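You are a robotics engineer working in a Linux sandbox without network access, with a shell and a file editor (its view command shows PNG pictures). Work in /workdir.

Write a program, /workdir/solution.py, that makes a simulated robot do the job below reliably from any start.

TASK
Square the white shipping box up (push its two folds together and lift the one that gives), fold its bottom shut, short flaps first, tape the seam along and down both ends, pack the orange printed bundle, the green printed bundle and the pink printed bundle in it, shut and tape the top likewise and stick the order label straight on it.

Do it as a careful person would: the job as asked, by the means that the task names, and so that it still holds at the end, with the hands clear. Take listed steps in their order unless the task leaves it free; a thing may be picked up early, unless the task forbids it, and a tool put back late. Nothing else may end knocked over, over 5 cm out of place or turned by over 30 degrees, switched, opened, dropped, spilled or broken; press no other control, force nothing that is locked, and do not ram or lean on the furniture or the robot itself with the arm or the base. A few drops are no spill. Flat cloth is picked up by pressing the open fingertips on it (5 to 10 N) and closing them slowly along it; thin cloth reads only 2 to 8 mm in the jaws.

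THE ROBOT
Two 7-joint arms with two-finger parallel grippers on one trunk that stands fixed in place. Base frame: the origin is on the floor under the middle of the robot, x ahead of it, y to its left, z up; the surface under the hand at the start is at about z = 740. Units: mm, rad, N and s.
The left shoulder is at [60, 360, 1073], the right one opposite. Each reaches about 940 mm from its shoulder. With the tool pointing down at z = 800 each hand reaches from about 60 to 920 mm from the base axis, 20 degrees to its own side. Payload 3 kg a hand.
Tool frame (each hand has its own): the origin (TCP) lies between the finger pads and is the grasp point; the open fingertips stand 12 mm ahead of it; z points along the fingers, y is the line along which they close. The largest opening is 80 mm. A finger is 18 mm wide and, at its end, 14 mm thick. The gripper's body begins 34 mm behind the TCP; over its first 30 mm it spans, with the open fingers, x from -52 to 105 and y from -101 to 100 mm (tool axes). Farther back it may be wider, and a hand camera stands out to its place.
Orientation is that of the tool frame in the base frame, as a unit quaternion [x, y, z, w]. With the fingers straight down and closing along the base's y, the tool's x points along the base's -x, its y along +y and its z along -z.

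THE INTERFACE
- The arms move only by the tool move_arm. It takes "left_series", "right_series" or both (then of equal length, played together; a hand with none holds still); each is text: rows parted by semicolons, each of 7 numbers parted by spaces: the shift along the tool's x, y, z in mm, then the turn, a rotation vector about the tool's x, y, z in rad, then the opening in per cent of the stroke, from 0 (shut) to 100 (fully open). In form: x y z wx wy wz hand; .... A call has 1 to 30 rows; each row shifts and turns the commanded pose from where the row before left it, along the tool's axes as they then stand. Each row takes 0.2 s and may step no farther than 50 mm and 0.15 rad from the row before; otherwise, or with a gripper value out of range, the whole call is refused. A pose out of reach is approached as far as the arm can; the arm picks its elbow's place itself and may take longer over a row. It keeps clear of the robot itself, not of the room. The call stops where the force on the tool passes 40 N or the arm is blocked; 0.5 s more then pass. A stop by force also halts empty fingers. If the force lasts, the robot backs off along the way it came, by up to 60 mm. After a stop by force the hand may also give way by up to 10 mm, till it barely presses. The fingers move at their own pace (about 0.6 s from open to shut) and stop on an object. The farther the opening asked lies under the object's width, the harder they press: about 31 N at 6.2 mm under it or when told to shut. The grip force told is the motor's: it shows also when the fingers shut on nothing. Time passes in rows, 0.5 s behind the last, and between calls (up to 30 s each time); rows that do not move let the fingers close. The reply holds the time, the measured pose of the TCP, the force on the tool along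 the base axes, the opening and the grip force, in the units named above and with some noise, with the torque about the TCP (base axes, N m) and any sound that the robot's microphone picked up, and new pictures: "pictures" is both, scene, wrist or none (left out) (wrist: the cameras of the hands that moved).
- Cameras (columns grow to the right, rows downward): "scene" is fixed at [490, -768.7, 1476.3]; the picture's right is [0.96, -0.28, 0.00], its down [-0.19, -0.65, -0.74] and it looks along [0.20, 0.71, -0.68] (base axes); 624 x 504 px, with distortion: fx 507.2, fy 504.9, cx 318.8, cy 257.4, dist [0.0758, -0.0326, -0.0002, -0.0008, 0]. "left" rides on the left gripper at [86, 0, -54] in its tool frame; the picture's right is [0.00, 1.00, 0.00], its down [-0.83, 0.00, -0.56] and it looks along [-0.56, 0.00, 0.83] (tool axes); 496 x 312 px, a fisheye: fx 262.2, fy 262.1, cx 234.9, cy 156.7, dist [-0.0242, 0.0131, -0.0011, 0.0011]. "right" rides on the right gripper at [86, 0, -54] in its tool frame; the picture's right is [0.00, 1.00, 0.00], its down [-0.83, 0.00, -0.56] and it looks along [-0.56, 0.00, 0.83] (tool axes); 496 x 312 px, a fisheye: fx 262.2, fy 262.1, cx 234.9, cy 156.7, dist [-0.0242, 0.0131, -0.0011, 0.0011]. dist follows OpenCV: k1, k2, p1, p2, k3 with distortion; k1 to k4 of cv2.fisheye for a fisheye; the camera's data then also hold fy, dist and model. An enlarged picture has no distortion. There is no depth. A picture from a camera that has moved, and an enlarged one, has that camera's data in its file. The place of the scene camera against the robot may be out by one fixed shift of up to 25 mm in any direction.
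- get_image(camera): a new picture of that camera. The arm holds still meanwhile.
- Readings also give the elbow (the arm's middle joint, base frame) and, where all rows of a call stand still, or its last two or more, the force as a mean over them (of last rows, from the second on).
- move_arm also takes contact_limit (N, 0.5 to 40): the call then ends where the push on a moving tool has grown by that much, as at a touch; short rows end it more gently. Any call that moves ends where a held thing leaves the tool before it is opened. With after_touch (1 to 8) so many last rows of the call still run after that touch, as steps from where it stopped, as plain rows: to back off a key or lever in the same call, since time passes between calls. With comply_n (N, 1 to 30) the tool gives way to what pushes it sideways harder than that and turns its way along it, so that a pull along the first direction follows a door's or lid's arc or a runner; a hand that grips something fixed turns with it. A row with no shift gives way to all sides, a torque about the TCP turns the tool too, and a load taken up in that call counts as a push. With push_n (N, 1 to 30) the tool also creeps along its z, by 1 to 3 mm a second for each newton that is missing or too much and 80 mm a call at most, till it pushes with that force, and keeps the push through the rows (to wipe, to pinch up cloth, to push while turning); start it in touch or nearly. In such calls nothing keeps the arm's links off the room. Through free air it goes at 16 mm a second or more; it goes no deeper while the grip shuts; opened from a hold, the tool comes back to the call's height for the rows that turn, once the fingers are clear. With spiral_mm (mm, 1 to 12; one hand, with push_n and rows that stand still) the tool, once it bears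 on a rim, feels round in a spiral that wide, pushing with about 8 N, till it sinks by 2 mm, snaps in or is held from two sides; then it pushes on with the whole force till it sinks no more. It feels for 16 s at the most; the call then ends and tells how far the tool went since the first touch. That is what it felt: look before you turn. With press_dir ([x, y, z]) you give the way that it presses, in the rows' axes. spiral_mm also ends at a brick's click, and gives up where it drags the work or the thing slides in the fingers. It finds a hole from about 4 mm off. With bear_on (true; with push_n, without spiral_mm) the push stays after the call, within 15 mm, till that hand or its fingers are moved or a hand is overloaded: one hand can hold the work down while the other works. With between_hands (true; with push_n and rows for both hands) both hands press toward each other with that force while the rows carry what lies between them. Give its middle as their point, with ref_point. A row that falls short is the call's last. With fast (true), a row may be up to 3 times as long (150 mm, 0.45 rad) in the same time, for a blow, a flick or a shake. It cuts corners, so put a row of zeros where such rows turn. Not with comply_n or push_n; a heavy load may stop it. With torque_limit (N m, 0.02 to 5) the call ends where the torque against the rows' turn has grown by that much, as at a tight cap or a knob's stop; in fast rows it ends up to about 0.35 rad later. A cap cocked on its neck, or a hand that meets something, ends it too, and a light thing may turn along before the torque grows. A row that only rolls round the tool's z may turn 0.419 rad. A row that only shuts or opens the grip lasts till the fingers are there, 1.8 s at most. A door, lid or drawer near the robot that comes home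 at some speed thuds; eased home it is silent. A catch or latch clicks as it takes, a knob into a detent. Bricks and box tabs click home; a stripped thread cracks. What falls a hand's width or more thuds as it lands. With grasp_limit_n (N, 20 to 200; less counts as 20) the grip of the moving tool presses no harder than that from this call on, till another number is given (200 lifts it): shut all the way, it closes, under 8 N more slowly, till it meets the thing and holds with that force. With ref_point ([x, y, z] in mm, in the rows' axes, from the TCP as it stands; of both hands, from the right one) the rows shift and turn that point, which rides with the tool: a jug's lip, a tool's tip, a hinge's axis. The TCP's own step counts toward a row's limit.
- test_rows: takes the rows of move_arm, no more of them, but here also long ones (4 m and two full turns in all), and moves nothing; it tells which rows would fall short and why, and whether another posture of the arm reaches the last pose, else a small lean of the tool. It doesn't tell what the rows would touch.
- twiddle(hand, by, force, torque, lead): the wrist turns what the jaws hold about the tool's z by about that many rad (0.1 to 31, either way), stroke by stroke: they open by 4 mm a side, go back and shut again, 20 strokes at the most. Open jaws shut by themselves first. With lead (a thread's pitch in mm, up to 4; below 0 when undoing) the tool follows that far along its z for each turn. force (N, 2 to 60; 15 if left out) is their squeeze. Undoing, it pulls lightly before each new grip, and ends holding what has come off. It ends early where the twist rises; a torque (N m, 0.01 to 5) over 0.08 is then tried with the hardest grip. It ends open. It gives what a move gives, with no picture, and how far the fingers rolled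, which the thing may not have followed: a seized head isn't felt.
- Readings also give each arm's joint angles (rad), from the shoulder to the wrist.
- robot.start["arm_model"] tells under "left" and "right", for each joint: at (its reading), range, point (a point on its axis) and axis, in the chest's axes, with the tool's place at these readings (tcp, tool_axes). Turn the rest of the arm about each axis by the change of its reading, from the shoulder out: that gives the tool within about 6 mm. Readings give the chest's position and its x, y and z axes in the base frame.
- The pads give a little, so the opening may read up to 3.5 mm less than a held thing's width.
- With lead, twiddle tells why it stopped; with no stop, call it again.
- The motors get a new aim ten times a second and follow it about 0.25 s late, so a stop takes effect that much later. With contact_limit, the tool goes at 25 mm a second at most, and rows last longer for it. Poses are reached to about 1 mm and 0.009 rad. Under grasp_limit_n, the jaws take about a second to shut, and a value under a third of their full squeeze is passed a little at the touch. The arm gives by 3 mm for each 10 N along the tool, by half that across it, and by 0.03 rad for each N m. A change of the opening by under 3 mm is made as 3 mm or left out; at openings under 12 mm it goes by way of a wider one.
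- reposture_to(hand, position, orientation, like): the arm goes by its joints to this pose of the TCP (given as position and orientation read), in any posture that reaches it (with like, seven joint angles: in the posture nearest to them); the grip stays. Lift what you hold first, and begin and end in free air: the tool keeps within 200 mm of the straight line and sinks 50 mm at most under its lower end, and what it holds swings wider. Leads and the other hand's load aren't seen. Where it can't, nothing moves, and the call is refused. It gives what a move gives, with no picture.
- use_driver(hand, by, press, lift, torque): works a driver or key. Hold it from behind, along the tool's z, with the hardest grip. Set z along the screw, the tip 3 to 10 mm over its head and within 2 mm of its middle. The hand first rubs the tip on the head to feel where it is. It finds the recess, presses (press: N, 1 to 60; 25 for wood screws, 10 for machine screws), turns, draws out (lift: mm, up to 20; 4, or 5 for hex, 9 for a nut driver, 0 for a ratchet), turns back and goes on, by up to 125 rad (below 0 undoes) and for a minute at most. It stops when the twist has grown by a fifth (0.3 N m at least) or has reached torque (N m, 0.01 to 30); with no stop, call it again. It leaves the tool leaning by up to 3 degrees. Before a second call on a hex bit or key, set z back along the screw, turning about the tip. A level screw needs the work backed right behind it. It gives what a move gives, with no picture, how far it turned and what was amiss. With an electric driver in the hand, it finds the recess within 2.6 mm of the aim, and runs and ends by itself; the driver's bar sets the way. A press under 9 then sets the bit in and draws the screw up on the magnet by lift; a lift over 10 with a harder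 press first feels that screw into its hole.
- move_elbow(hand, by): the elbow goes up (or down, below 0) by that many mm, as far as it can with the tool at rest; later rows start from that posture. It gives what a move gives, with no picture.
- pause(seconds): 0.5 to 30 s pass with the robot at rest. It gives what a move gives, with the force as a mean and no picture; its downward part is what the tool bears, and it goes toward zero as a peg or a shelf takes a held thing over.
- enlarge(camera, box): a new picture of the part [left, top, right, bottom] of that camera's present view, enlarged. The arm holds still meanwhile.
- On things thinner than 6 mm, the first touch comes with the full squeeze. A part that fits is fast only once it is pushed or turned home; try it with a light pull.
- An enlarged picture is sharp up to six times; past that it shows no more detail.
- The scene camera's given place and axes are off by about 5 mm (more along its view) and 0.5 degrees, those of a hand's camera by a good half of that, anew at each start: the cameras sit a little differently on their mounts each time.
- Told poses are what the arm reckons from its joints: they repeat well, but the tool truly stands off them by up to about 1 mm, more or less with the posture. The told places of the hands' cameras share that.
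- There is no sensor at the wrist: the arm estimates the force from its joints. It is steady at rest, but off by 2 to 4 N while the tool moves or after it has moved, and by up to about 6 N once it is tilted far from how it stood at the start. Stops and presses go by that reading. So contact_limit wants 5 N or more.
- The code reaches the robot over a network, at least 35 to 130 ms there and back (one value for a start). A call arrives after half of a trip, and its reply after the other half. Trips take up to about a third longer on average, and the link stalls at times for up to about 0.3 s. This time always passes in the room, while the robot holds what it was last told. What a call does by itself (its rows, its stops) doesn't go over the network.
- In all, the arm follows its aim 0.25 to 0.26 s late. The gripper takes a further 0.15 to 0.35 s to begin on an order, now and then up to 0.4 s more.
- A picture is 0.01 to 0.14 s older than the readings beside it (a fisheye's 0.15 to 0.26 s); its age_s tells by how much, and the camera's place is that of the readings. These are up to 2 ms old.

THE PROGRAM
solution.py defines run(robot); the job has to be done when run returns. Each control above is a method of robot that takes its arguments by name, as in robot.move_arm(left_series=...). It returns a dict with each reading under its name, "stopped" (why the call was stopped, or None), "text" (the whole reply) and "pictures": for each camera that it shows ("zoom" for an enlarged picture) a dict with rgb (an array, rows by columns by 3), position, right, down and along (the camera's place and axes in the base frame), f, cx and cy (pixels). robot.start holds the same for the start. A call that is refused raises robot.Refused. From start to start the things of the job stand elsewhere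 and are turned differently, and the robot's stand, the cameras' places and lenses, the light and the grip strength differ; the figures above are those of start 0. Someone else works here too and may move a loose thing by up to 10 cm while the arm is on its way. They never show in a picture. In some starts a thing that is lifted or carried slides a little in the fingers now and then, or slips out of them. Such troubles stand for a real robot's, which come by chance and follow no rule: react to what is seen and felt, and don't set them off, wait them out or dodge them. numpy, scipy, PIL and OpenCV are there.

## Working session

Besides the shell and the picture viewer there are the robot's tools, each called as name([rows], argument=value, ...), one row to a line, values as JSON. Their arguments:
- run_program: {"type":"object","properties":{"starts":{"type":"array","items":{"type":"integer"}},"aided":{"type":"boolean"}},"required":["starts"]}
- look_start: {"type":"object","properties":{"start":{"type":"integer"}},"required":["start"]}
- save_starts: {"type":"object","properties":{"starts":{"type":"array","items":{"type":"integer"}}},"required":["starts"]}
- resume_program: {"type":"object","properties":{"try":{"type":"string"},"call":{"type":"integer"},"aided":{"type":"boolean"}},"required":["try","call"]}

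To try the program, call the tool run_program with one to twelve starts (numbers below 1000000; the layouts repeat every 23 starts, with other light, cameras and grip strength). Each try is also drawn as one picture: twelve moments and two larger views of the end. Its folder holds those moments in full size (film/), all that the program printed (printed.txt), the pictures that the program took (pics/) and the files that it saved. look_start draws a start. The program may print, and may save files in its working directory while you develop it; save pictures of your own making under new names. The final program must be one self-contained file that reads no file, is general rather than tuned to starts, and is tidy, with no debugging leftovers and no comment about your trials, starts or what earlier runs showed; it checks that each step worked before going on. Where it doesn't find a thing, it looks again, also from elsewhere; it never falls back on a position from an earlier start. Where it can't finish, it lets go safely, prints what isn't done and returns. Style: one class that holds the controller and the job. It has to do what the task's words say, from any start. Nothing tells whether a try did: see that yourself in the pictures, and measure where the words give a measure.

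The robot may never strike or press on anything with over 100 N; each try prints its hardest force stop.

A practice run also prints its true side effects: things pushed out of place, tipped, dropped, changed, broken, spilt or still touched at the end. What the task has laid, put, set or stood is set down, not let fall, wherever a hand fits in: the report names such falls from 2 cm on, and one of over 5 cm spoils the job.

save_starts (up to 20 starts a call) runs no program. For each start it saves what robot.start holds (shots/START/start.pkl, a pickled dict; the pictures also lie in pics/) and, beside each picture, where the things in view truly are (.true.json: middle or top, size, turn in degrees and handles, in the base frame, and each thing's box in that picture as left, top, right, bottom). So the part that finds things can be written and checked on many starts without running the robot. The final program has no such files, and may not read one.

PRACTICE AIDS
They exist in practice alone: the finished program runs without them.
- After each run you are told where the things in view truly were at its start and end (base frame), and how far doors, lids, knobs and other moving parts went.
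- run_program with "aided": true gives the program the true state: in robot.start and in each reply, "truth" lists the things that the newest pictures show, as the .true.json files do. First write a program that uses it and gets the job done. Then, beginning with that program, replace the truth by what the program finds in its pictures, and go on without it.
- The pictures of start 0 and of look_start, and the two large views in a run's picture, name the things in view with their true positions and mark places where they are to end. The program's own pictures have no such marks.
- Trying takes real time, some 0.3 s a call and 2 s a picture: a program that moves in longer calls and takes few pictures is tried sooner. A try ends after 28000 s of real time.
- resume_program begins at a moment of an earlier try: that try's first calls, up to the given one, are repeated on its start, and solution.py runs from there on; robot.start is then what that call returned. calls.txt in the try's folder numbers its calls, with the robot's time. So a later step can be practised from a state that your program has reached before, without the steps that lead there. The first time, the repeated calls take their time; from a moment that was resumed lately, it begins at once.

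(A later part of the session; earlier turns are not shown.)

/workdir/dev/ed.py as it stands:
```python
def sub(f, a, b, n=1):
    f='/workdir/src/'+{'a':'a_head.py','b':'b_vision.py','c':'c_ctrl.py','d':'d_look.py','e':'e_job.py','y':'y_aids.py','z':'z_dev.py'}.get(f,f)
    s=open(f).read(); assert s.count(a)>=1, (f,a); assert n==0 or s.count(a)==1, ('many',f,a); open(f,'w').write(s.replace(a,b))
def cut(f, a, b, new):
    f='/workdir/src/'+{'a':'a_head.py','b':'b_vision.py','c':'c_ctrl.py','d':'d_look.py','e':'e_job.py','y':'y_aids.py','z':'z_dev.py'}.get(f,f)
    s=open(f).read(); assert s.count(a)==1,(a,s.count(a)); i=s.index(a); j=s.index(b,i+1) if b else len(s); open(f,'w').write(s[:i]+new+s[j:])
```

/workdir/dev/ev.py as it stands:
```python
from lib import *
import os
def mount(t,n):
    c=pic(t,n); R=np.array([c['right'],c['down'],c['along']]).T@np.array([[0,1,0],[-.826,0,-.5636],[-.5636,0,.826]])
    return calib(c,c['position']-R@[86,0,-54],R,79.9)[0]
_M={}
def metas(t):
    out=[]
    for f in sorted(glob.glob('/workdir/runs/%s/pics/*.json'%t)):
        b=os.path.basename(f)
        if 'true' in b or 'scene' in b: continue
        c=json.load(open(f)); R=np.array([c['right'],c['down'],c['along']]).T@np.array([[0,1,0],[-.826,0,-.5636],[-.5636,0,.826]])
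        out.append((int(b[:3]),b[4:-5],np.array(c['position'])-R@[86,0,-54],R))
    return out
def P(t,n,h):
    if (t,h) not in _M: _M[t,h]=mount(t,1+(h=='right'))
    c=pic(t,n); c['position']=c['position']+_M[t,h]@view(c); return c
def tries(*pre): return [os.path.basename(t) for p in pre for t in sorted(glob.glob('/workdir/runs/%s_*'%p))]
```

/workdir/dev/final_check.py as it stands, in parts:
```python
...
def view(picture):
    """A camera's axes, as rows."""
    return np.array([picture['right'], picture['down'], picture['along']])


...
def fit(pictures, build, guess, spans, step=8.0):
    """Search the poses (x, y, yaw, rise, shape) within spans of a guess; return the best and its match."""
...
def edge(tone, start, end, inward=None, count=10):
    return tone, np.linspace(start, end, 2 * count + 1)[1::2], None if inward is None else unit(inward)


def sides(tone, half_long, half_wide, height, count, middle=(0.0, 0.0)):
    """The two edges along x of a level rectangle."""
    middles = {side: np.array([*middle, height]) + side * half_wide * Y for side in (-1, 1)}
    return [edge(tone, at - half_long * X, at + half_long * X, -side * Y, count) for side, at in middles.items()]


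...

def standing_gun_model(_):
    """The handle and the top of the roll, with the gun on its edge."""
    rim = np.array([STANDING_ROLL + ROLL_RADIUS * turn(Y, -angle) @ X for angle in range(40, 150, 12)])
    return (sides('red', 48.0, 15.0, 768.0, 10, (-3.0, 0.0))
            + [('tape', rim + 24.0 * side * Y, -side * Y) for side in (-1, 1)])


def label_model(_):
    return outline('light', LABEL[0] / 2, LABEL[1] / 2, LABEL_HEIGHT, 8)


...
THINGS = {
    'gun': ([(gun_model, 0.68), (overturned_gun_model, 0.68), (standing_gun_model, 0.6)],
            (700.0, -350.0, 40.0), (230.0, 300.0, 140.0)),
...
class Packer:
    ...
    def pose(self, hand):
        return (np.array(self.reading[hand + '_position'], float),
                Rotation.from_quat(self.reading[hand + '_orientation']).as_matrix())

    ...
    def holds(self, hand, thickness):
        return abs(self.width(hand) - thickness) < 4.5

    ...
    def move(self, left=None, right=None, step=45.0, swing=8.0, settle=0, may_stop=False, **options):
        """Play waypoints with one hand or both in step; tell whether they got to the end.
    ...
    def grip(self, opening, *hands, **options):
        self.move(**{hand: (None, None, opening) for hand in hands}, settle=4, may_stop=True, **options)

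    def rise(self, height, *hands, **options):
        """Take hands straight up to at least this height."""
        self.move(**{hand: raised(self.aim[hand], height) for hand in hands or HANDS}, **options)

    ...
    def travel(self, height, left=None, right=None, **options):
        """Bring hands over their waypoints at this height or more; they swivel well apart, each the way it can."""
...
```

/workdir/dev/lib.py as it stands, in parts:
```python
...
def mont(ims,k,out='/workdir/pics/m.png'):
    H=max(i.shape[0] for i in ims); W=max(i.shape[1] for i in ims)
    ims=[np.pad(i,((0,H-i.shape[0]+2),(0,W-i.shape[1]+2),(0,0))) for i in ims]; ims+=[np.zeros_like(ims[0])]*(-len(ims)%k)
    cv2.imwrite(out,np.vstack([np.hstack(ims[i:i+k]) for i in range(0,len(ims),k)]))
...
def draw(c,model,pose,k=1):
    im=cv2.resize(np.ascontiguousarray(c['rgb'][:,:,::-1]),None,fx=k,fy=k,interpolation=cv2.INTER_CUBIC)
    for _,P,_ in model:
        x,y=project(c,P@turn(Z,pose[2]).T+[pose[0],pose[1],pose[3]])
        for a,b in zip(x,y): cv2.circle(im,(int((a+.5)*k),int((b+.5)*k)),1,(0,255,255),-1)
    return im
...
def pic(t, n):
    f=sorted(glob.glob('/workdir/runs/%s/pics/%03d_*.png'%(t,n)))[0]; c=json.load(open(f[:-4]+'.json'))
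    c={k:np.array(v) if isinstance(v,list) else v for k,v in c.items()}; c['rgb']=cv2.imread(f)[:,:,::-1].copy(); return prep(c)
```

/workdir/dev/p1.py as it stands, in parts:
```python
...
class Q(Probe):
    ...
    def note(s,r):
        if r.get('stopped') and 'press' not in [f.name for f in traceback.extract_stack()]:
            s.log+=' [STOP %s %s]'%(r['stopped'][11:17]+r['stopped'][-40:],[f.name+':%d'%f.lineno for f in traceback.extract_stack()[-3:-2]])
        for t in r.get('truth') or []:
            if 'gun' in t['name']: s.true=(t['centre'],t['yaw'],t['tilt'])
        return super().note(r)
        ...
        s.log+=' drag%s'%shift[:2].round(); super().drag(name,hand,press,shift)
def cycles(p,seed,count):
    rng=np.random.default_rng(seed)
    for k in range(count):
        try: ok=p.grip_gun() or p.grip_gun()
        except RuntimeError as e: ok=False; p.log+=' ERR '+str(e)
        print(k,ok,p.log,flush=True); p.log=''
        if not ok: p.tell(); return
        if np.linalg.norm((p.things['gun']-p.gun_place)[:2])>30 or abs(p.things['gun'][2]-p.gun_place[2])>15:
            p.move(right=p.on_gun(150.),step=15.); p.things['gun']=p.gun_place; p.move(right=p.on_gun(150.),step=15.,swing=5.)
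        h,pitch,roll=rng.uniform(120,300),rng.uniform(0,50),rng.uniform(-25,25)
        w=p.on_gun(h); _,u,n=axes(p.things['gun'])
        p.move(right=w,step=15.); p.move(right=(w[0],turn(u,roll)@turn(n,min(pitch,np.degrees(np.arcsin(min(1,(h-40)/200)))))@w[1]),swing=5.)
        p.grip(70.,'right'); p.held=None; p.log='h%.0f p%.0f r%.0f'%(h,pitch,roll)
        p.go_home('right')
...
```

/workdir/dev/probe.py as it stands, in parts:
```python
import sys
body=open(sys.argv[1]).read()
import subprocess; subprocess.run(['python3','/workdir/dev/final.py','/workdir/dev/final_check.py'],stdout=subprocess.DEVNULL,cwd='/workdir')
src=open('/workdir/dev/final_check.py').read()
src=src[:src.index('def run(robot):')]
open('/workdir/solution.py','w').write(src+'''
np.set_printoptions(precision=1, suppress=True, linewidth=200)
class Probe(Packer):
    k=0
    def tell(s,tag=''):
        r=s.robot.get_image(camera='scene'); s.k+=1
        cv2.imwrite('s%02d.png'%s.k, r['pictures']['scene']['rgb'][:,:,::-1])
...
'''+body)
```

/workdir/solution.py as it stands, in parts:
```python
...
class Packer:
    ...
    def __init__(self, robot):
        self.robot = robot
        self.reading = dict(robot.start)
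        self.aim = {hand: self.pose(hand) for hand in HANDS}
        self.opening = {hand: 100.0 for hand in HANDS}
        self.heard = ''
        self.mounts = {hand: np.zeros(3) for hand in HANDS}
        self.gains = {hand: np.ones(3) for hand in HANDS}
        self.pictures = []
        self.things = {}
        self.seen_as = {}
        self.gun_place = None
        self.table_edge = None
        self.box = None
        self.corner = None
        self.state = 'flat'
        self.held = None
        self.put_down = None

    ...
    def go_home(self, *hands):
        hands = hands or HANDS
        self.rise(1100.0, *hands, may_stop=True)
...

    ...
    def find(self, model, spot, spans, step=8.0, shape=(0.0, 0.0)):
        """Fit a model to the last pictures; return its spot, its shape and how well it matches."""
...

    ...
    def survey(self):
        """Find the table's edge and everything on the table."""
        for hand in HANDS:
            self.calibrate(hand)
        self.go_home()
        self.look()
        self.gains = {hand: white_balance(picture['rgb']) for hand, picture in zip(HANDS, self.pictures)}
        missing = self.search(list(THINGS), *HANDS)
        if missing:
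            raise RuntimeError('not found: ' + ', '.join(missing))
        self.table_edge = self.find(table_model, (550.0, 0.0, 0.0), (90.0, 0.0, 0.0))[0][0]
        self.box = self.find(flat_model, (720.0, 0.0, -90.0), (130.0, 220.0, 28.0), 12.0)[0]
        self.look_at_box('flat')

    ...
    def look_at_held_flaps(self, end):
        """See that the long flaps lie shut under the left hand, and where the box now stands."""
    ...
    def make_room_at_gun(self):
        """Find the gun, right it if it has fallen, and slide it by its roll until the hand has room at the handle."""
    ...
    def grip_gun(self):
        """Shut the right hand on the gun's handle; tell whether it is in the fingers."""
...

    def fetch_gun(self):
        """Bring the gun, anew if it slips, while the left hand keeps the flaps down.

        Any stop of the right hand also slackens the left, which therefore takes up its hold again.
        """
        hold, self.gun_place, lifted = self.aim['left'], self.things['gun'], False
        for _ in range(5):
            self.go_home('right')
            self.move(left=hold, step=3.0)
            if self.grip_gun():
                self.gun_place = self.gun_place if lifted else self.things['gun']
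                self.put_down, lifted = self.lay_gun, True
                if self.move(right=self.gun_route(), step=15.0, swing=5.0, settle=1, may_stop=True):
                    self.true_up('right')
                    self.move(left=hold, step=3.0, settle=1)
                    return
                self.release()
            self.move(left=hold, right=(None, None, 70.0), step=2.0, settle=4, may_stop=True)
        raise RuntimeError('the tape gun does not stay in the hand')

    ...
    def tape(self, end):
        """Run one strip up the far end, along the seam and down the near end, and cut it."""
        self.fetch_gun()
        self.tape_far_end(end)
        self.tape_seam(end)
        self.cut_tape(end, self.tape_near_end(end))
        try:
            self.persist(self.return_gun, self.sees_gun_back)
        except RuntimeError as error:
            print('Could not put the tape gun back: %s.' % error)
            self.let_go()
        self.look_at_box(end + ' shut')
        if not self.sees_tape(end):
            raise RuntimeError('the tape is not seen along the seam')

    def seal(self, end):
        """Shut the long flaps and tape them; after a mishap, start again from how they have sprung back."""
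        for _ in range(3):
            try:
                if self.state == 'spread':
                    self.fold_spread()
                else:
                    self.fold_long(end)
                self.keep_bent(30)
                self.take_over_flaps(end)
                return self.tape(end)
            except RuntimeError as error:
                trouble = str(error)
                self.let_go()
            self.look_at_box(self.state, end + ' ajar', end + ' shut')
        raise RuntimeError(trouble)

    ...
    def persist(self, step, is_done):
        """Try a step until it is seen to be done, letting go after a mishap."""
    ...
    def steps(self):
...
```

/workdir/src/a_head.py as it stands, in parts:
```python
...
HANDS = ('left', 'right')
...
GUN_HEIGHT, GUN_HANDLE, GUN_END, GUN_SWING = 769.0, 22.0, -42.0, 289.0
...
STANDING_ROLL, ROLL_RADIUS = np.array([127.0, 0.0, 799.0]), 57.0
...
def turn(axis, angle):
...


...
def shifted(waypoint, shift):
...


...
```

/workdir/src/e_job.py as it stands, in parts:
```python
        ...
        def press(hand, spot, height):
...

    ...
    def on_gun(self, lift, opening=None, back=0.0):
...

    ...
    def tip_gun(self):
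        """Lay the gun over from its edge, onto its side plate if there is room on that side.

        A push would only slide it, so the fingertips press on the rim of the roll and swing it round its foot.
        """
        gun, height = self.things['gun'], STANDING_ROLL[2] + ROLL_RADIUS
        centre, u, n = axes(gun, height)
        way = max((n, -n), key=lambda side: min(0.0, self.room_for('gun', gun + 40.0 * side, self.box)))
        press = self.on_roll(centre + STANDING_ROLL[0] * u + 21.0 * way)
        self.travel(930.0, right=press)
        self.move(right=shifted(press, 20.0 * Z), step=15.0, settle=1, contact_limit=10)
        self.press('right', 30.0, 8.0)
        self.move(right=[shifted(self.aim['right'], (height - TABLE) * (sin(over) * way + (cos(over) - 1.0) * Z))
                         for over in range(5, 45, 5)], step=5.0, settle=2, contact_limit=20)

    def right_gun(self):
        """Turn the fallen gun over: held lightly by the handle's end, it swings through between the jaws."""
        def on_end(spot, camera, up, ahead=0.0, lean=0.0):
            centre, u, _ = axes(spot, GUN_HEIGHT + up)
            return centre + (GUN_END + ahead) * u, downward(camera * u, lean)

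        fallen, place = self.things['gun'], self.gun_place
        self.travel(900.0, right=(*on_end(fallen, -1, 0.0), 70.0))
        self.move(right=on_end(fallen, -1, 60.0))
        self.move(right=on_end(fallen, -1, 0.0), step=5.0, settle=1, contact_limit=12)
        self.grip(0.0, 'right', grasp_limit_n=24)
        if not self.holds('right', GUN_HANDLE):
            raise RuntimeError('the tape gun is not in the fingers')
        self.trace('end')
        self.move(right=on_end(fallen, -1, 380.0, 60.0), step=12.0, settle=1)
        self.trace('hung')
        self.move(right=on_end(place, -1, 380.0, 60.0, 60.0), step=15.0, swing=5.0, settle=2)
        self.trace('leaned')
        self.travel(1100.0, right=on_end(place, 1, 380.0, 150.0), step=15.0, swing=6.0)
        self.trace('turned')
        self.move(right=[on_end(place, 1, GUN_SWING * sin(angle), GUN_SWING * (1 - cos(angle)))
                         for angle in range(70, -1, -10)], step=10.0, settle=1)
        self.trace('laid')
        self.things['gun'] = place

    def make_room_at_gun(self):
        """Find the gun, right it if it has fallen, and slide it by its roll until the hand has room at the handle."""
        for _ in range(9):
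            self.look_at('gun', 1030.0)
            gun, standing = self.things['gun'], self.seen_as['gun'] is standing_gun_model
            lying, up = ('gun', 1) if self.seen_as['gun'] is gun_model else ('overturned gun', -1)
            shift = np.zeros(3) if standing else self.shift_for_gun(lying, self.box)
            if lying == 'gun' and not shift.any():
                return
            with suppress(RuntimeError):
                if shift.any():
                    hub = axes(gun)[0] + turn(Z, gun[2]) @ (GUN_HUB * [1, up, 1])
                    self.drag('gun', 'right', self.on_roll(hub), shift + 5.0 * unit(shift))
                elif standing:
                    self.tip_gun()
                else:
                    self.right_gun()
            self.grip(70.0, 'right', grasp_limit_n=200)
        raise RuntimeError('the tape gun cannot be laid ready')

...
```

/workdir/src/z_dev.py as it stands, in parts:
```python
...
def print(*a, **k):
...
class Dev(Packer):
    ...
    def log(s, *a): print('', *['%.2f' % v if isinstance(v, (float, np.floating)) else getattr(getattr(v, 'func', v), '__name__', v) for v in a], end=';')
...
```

View /workdir/pics/m.png

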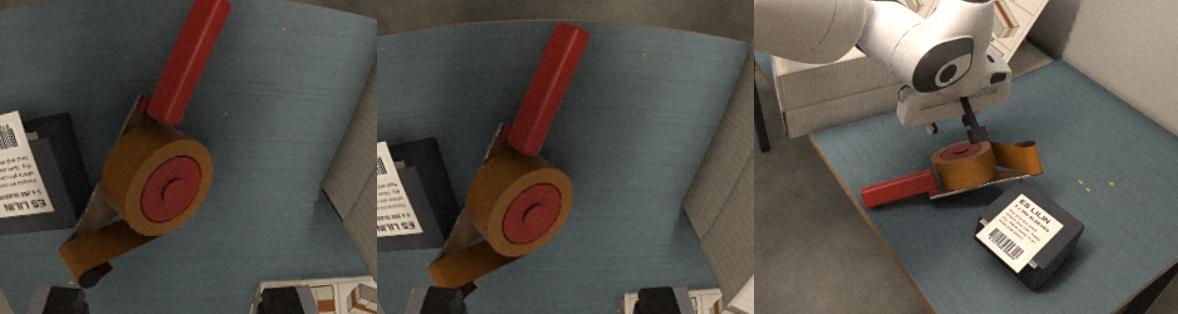

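```bash
cd /workdir/dev; cat > t1.py <<'E'
from ev import *
def loose(_):
    hs=[(t,p,2.5*i) for t,p,i in sides('red', 48.0, 16.0, 770.0, 8, (-3.0, 0.0))]
    return hs+[edge('tape',[80,0,800.],[90,0,815.],count=4), edge('tape',[165,0,815.],[175,0,800.],count=4)]
M=mount('129_start226',2)
def PP(t,n):
    c=pic(t,n); c['position']=c['position']+M@view(c); return c
ims=[]
L=[('129_start226',n) for n in (120,138,145)]+[('131_start226',173),('132_start226',337)]+[('133_start226',n) for n in (480,493,500,508,515,523,530,537,549,556)]
for t,n in L:
    c=PP(t,n); out=[]
    for m in gun_model, overturned_gun_model, standing_gun_model, loose:
        p,q=fit([c],m,[680,-380,0,0,0],[136,136,140,0,0]); out.append('%s %.2f'%(p[:3].round(),q))
    print(n,out); ims.append(draw(c,loose(0),p,1)[:260,90:400])
mont(ims[1:5]+ims[6:10],4)
for n in 164,168,170,172:
    c=P('118_start83',n,'right'); print(n,[('%s %.2f'%(p[:3].round(),q)) for m in (standing_gun_model,loose) for p,q in [fit([c],m,[700,-350,40,0,0],[230,300,140,0,0])]])
for t in tries('129')[:5]:
    c=P(t,6,'left'); print(t,[('%s %.2f'%(p[:3].round(),q)) for m in (standing_gun_model,loose) for p,q in [fit([c],m,[800,300,40,0,0],[230,300,140,0,0])]])
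E
python3 t1.py
```

```text
120 ['[ 703. -350.   -9.] 1.00', '[ 705. -338.    9.] 0.42', '[ 705. -348.  -14.] 0.46', '[ 712. -352.   -9.] 0.99']
138 ['[ 698. -399.   -1.] 0.34', '[ 714. -390.   14.] 0.33', '[ 674. -395.   -0.] 0.93', '[ 673. -394.   -3.] 0.99']
145 ['[ 696. -384.   -2.] 0.32', '[ 714. -400.   10.] 0.32', '[ 673. -391.   -1.] 0.65', '[ 673. -390.   -1.] 0.99']
173 ['[ 697. -394.  -10.] 0.38', '[ 668. -388.   13.] 0.49', '[ 677. -393.   -2.] 0.67', '[ 682. -395.   -1.] 0.99']
337 ['[ 654. -473. -134.] 0.50', '[ 651. -475.   48.] 0.98', '[ 659. -468. -133.] 0.47', '[ 670. -450.   60.] 0.78']
480 ['[ 633. -383.    7.] 0.79', '[ 654. -381.    6.] 0.40', '[ 666. -383.    6.] 0.25', '[ 674. -379.    6.] 0.81']
493 ['[ 641. -348.  -22.] 0.44', '[ 767. -379.  -20.] 0.33', '[ 666. -363.  -29.] 0.66', '[ 665. -362.  -28.] 0.99']
500 ['[ 644. -347.  -23.] 0.48', '[ 819. -509.  120.] 0.31', '[ 667. -365.  -29.] 0.64', '[ 631. -347.  -17.] 0.99']
508 ['[ 653. -353.  -22.] 0.46', '[ 832. -517.  124.] 0.32', '[ 645. -353.  -23.] 0.71', '[ 626. -345.  -19.] 1.00']
515 ['[ 649. -349.  -25.] 0.52', '[ 794. -516.  108.] 0.28', '[ 668. -365.  -29.] 0.65', '[ 629. -347.  -18.] 0.99']
523 ['[ 637. -344.  -24.] 0.46', '[ 637. -348.   -4.] 0.32', '[ 677. -367.  -31.] 0.63', '[ 627. -346.  -19.] 0.99']
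530 ['[ 655. -352.  -19.] 0.48', '[ 634. -351.   -3.] 0.32', '[ 672. -367.  -30.] 0.62', '[ 626. -346.  -19.] 1.00']
537 ['[ 658. -353.  -17.] 0.46', '[ 826. -518.  122.] 0.29', '[ 627. -347.  -28.] 0.67', '[ 625. -344.  -19.] 0.99']
549 ['[ 648. -350.  -22.] 0.48', '[ 768. -376.  -21.] 0.34', '[ 642. -351.  -22.] 0.66', '[ 662. -360.  -27.] 0.99']
556 ['[ 657. -352.  -18.] 0.49', '[ 815. -518.  118.] 0.34', '[ 629. -348.  -28.] 0.66', '[ 631. -348.  -18.] 0.99']
164 ['[ 719. -250.   20.] 0.35', '[ 966. -182.   22.] 0.62']
168 ['[ 818. -177.    4.] 0.31', '[ 920. -191.   25.] 0.33']
170 ['[ 806. -179.    7.] 0.41', '[ 952. -213.   61.] 0.34']
172 ['[ 752. -257.   26.] 0.35', '[ 976. -175.   25.] 0.77']
129_start220 ['[759. 441. 129.] 0.14', '[747. 448. -77.] 0.38']Traceback (most recent call last):
  File "/workdir/dev/t1.py", line 19, in <module>
    c=P(t,6,'left'); print(t,[('%s %.2f'%(p[:3].round(),q)) for m in (standing_gun_model,loose) for p,q in [fit([c],m,[800,300,40,0,0],[230,300,140,0,0])]])
  File "/workdir/dev/ev.py", line 17, in P
    c=pic(t,n); c['position']=c['position']+_M[t,h]@view(c); return c
  File "/workdir/dev/lib.py", line 65, in pic
    f=sorted(glob.glob('/workdir/runs/%s/pics/%03d_*.png'%(t,n)))[0]; c=json.load(open(f[:-4]+'.json'))
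      ~~~~~~~~~~~~~~~~~~~~~~~~~~~~~~~~~~~~~~~~~~~~~~~~~~~~~~~~~~~^^^
IndexError: list index out of range
```

View /workdir/pics/m.png

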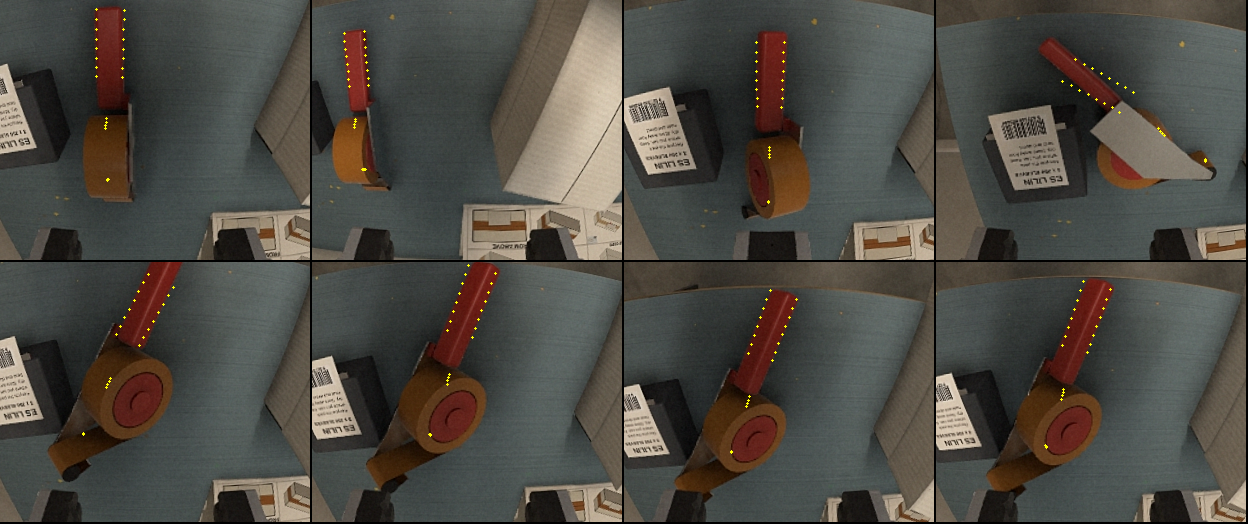

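```bash
cd /workdir/dev; cat > tmp_e.py <<'E'
from ed import *
cut('b','def standing_gun_model(_):','def label_model(_):','''def askew_gun_model(_):
    """The handle, give or take its width, and the top of the roll, with the gun on its edge or at a slant."""
    rim = np.array([STANDING_ROLL + ROLL_RADIUS * turn(Y, -angle) @ X for angle in range(40, 150, 12)])
    return ([(tone, points, 2.0 * inward) for tone, points, inward in sides('red', 52.0, 16.0, 768.0, 10)]
            + [('tape', rim + 24.0 * side * Y, -side * Y) for side in (-1, 1)])


''')
sub('b','(standing_gun_model, 0.6)','(askew_gun_model, 0.6)')
sub('e',"gun, standing = self.things['gun'], self.seen_as['gun'] is standing_gun_model","gun, askew = self.things['gun'], self.seen_as['gun'] is askew_gun_model")
sub('e',"np.zeros(3) if standing else","np.zeros(3) if askew else")
sub('e',"""                elif standing:
                    self.tip_gun()
""","""                elif askew:
                    self.level_gun()
""")
sub('e',"""        self.move(right=shifted(press, 20.0 * Z), step=15.0, settle=1, contact_limit=10)
        self.press('right', 30.0, 8.0)
""","""        self.press('right', 120.0, 8.0)
""")
sub('e',"    def right_gun(self):",'''    def level_gun(self):
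        """Squeeze the handle of a gun that rests askew, which rolls it level unless it stands on its edge."""
        on_handle = self.on_gun(0.0, 90.0, 55.0)
        self.travel(900.0, right=on_handle)
        if self.move(right=on_handle, step=5.0, settle=1, contact_limit=12, may_stop=True):
            self.grip(0.0, 'right')
        if not self.holds('right', GUN_HANDLE):
            self.grip(90.0, 'right')
            self.rise(930.0, 'right')
            self.tip_gun()

    def right_gun(self):''')
E
python3 tmp_e.py
cat drop_common.py > p1.py; cat >> p1.py <<'E'
def run(robot):
    p=Q(robot); p.note(robot.pause(seconds=0.5)); p.aim={h:p.pose(h) for h in HANDS}; p.opening={'left':0.,'right':70.}
    p.gun_place=np.array([690,-360,-5.]); p.things={'gun':np.array([640,-350,-23.]),'label':np.array([737,-538,9.])};  p.box=np.array([688,-63,-13.]); p.table_edge=540.
    cycles(p,3,20)
E
python3 probe.py p1.py; wc -l ../runs/133_start226/calls.txt
```

```text
511 ../runs/133_start226/calls.txt
```

resume_program(try="133_start226", call=510, aided=true)

```text
start 226: the program crashed; ended at 1712 s after 200 calls; force stops 0; side effects: order box back bottom is still touched; order box front bottom is still touched; picture: runs/134_start226/film.png
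truly, at the start (base frame, mm): white shipping box middle [682.0, -6.0, 742.0], turned -83.0 degrees; orange printed bundle middle [747.0, 210.0, 754.0], turned 3.0 degrees; white shipping box inside top [642.0, -11.0, 823.0], turned -83.0 degrees; green printed bundle middle [927.0, 296.0, 754.0], turned -178.0 degrees; pink printed bundle middle [785.0, 449.0, 754.0], turned -8.0 degrees; order label middle [737.0, -538.0, 815.0], turned -81.0 degrees; white shipping box back bottom flap middle [615.0, -175.0, 751.0], turned to 0.0 degrees (shut 90.0, open 0.0); white shipping box right bottom flap middle [625.0, -229.0, 745.0], turned to -0.0 degrees (shut 90.0, open 0.0); white shipping box left bottom flap middle [593.0, 39.0, 748.0], turned to 0.0 degrees (shut 90.0, open 0.0); white shipping box left wall middle [675.0, 49.0, 748.0], turned to 2.0 degrees (shut 90.0, open 0.0); white shipping box back wall middle [700.0, -165.0, 751.0], turned to 178.0 degrees (shut 90.0, open 0.0); white shipping box front bottom flap middle [596.0, -16.0, 742.0], turned to 0.0 degrees (shut 90.0, open 0.0); white shipping box right wall middle [707.0, -220.0, 745.0], turned to 2.0 degrees (shut 90.0, open 0.0); white shipping box left top flap middle [757.0, 59.0, 748.0], turned to 0.0 degrees (shut 90.0, open 0.0)
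truly, at the end (base frame, mm): white shipping box middle [659.0, -157.0, 866.0], turned -20.0 degrees; orange printed bundle middle [747.0, 210.0, 754.0], turned 3.0 degrees; green printed bundle middle [927.0, 296.0, 754.0], turned -178.0 degrees; pink printed bundle middle [785.0, 449.0, 754.0], turned -8.0 degrees; order label middle [737.0, -538.0, 815.0], turned -81.0 degrees; white shipping box left bottom flap middle [598.0, -51.0, 907.0], turned to 92.3 degrees (shut 90.0, open 0.0); white shipping box left wall middle [561.0, -35.0, 866.0], turned to 87.6 degrees (shut 90.0, open 0.0); white shipping box front bottom flap middle [671.0, -124.0, 932.0], turned to 61.3 degrees (shut 90.0, open 0.0); red tape gun middle [637.0, -382.0, 769.0], turned -12.0 degrees; white shipping box back bottom flap middle [708.0, -41.0, 929.0], turned to 65.8 degrees (shut 90.0, open 0.0); white shipping box back wall middle [720.0, -6.0, 866.0], turned to 92.4 degrees (shut 90.0, open 0.0); white shipping box left top flap middle [561.0, -35.0, 784.0], turned to 0.0 degrees (shut 90.0, open 0.0); label feeder middle [763.0, -534.0, 777.0], turned -81.0 degrees; white shipping box right bottom flap middle [781.0, -113.0, 907.0], turned to 91.1 degrees (shut 90.0, open 0.0); white shipping box front top flap middle [659.0, -157.0, 780.0], turned to 1.2 degrees (shut 90.0, open 0.0); white shipping box right wall middle [818.0, -128.0, 866.0], turned to 87.6 degrees (shut 90.0, open 0.0)
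truly, parts that move: white shipping box back bottom flap turns from 90 (shut) to 0 (open) degrees: 0 at the start, 0 to 74.3 on the way, 65.8 at the end; white shipping box right bottom flap turns from 90 (shut) to 0 (open) degrees: -0 at the start, -0 to 92 on the way, 91.1 at the end; white shipping box left bottom flap turns from 90 (shut) to 0 (open) degrees: 0 at the start, 0 to 93.1 on the way, 92.3 at the end; white shipping box left wall turns from 90 (shut) to 0 (open) degrees: 2 at the start, 2 to 88.2 on the way, 87.6 at the end; white shipping box back wall turns from 90 (shut) to 0 (open) degrees: 178 at the start, 91.8 to 178 on the way, 92.4 at the end; white shipping box front bottom flap turns from 90 (shut) to 0 (open) degrees: 0 at the start, 0 to 70.1 on the way, 61.3 at the end; white shipping box right wall turns from 90 (shut) to 0 (open) degrees: 2 at the start, 2 to 88.2 on the way, 87.6 at the end; white shipping box left top flap turns from 90 (shut) to 0 (open) degrees: 0 at the start, 0 to 0 on the way, 0 at the end
0 True  |([749.0, -391.0, 769.0], 28.0, 0) gun[ 673. -448.   28.] drag[-29.  54.] |([721.0, -338.0, 769.0], 28.0, 0) gun[ 645. -395.   29.]
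1 True h135 p12 r15 |([815.0, -366.0, 769.0], 23.0, 0) gun[ 733. -418.   23.] drag[-18.  41.] |([799.0, -326.0, 769.0], 23.0, 0) gun[ 718. -377.   24.]
2 True h225 p5 r-3 |([770.0, -428.0, 769.0], 12.0, 0) gun[ 681. -463.   12.] drag[-18.  83.] |([761.0, -374.0, 769.0], 16.0, 0) gun[ 673. -416.   17.] drag[-11.  35.] |([752.0, -340.0, 769.0], 16.0, 0) gun[ 665. -381.   17.]
3 True h206 p8 r12 |([720.0, -388.0, 767.0], 32.0, 176) ove[ 628. -421.   33.] drag[-5.  8.] |([712.0, -381.0, 767.0], 32.0, 176) ove[ 620. -414.   33.] |([800.0, -358.0, 769.0], -5.0, 0) gun[ 702. -364.   -5.] drag[ 1. 13.] |([802.0, -347.0, 769.0], -5.0, 0) gun[ 705. -353.   -5.]
4 True h140 p20 r1 |([764.0, -355.0, 769.0], -14.0, 0) gun[ 666. -346.  -14.]
5 True h198 p29 r12 |([675.0, -377.0, 782.0], 1.0, 90) ask[ 569. -376.    0.] |([672.0, -396.0, 782.0], -9.0, 91) ask[ 566. -381.   -9.] |([672.0, -382.0, 769.0], -1.0, 0) gun[ 575. -396.   -1.]
Traceback (most recent call last):
  File "solution.py", line 1775, in run
    cycles(p,3,20)
    ~~~~~~^^^^^^^^
  File "solution.py", line 1766, in cycles
    p.move(right=p.on_gun(150.),step=15.); p.things['gun']=p.gun_place; p.move(right=p.on_gun(150.),step=15.,swing=5.)
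    ~~~~~~^^^^^^^^^^^^^^^^^^^^^^^^^^^^^^^
  File "solution.py", line 553, in move
    raise RuntimeError(why)
RuntimeError: stopped in row 9 (right hand): the held thing left the tool; the commanded pose is now the measured one
```

```bash
cd /workdir/dev; grep -n "fetch_gun\|gun_place" ../src/*.py | cut -c1-150; cat > tmp_e.py <<'E'
from ed import *
sub('c',"        self.gun_place = None\n","        self.gun_place = None\n        self.gun_taken = False\n")
sub('e',"def fetch_gun(self):","def fetch_gun(self, end):")
sub('e',"self.fetch_gun()","self.fetch_gun(end)")
sub('e',"""        hold, self.gun_place, lifted = self.aim['left'], self.things['gun'], False
        for _ in range(5):
            self.go_home('right')
            self.move(left=hold, step=3.0)
            if self.grip_gun():
                self.gun_place = self.gun_place if lifted else self.things['gun']
                self.put_down, lifted = self.lay_gun, True
""","""        hold = self.aim['left']
        for _ in range(5):
            self.go_home('right')
            self.move(left=hold, step=3.0)
            if self.gun_taken:
                # A falling gun may have shifted the box.
                self.make_room_at_gun()
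                self.move(left=hold, step=3.0)
                self.look_at_held_flaps(end)
                self.go_home('right')
            if self.grip_gun():
                self.gun_place = self.gun_place if self.gun_taken else self.things['gun']
                self.put_down, self.gun_taken = self.lay_gun, True
""")
sub('e',"""            self.persist(self.return_gun, self.sees_gun_back)
""","""            self.persist(self.return_gun, self.sees_gun_back)
            self.gun_taken = False
""")
sub('d',"""        self.table_edge = self.find(""","""        self.gun_place = self.things['gun']
        self.table_edge = self.find(""")
E
python3 tmp_e.py
python3 - <<'E'
s=open('drop_common.py').read(); s=s[:s.index('def cycles')]
open('p1.py','w').write(s+'''
class D(Q):
    drops=0
    def gun_route(s):
        route=super().gun_route()
        if 'lay_gun' in [f.name for f in traceback.extract_stack()]: return route
        print(s.drops,s.log,'box',s.box.round(),flush=True); s.log=''
        if s.drops>=3: return route
        s.drops+=1
        k=s.rng.uniform(1.5,6.0); i=int(k); a,b=route[i],route[i+1]; f=k-i
        w=(a[0]+f*(b[0]-a[0]), a[1]@Rotation.from_rotvec(f*Rotation.from_matrix(a[1].T@b[1]).as_rotvec()).as_matrix())
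        s.move(right=route[:i+1]+[w],step=15.,swing=5.,may_stop=True); s.grip(70.,'right'); s.log='k%.1f'%k
        return [(s.aim['right'][0]+[2000,0,0],)][:0]+[('drop',)]
    def move(s,left=None,right=None,**k):
        if isinstance(right,list) and isinstance(right[0][0],str): return False
        return super().move(left,right,**k)
def run(robot):
    p=D(robot); p.rng=np.random.default_rng(int(robot.start['right_position'][0]*10))
    try:
        for name,step in p.steps()[:6]:
            p.log=''; step()
    except RuntimeError as e: print('FAIL',e,p.log[:500])
''')
E
sed -i 's/for _ in range(3):\n            try:\n                if self.state/XX/' p1.py; python3 probe.py p1.py; python3 - <<'E'
s=open('/workdir/solution.py').read()
s=s.replace("""sprung back.\"\"\"
        for _ in range(3):""","""sprung back.\"\"\"
        for _ in range(1):""")
open('/workdir/solution.py','w').write(s)
E
grep -n -A1 'sprung back' ../solution.py
```

```text
../src/c_ctrl.py:15:        self.gun_place = None
../src/d_look.py:154:        self.log('back', self.things['gun'] - self.gun_place)
../src/d_look.py:155:        off = np.abs(self.things['gun'] - self.gun_place)
../src/e_job.py:391:        fallen, place = self.things['gun'], self.gun_place
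../src/e_job.py:445:    def fetch_gun(self):
../src/e_job.py:450:        hold, self.gun_place, lifted = self.aim['left'], self.things['gun'], False
../src/e_job.py:455:                self.gun_place = self.gun_place if lifted else self.things['gun']
../src/e_job.py:467:        self.things['gun'] = self.gun_place
../src/e_job.py:590:        self.fetch_gun()
1435:        """Shut the long flaps and tape them; after a mishap, start again from how they have sprung back."""
1436-        for _ in range(1):
```

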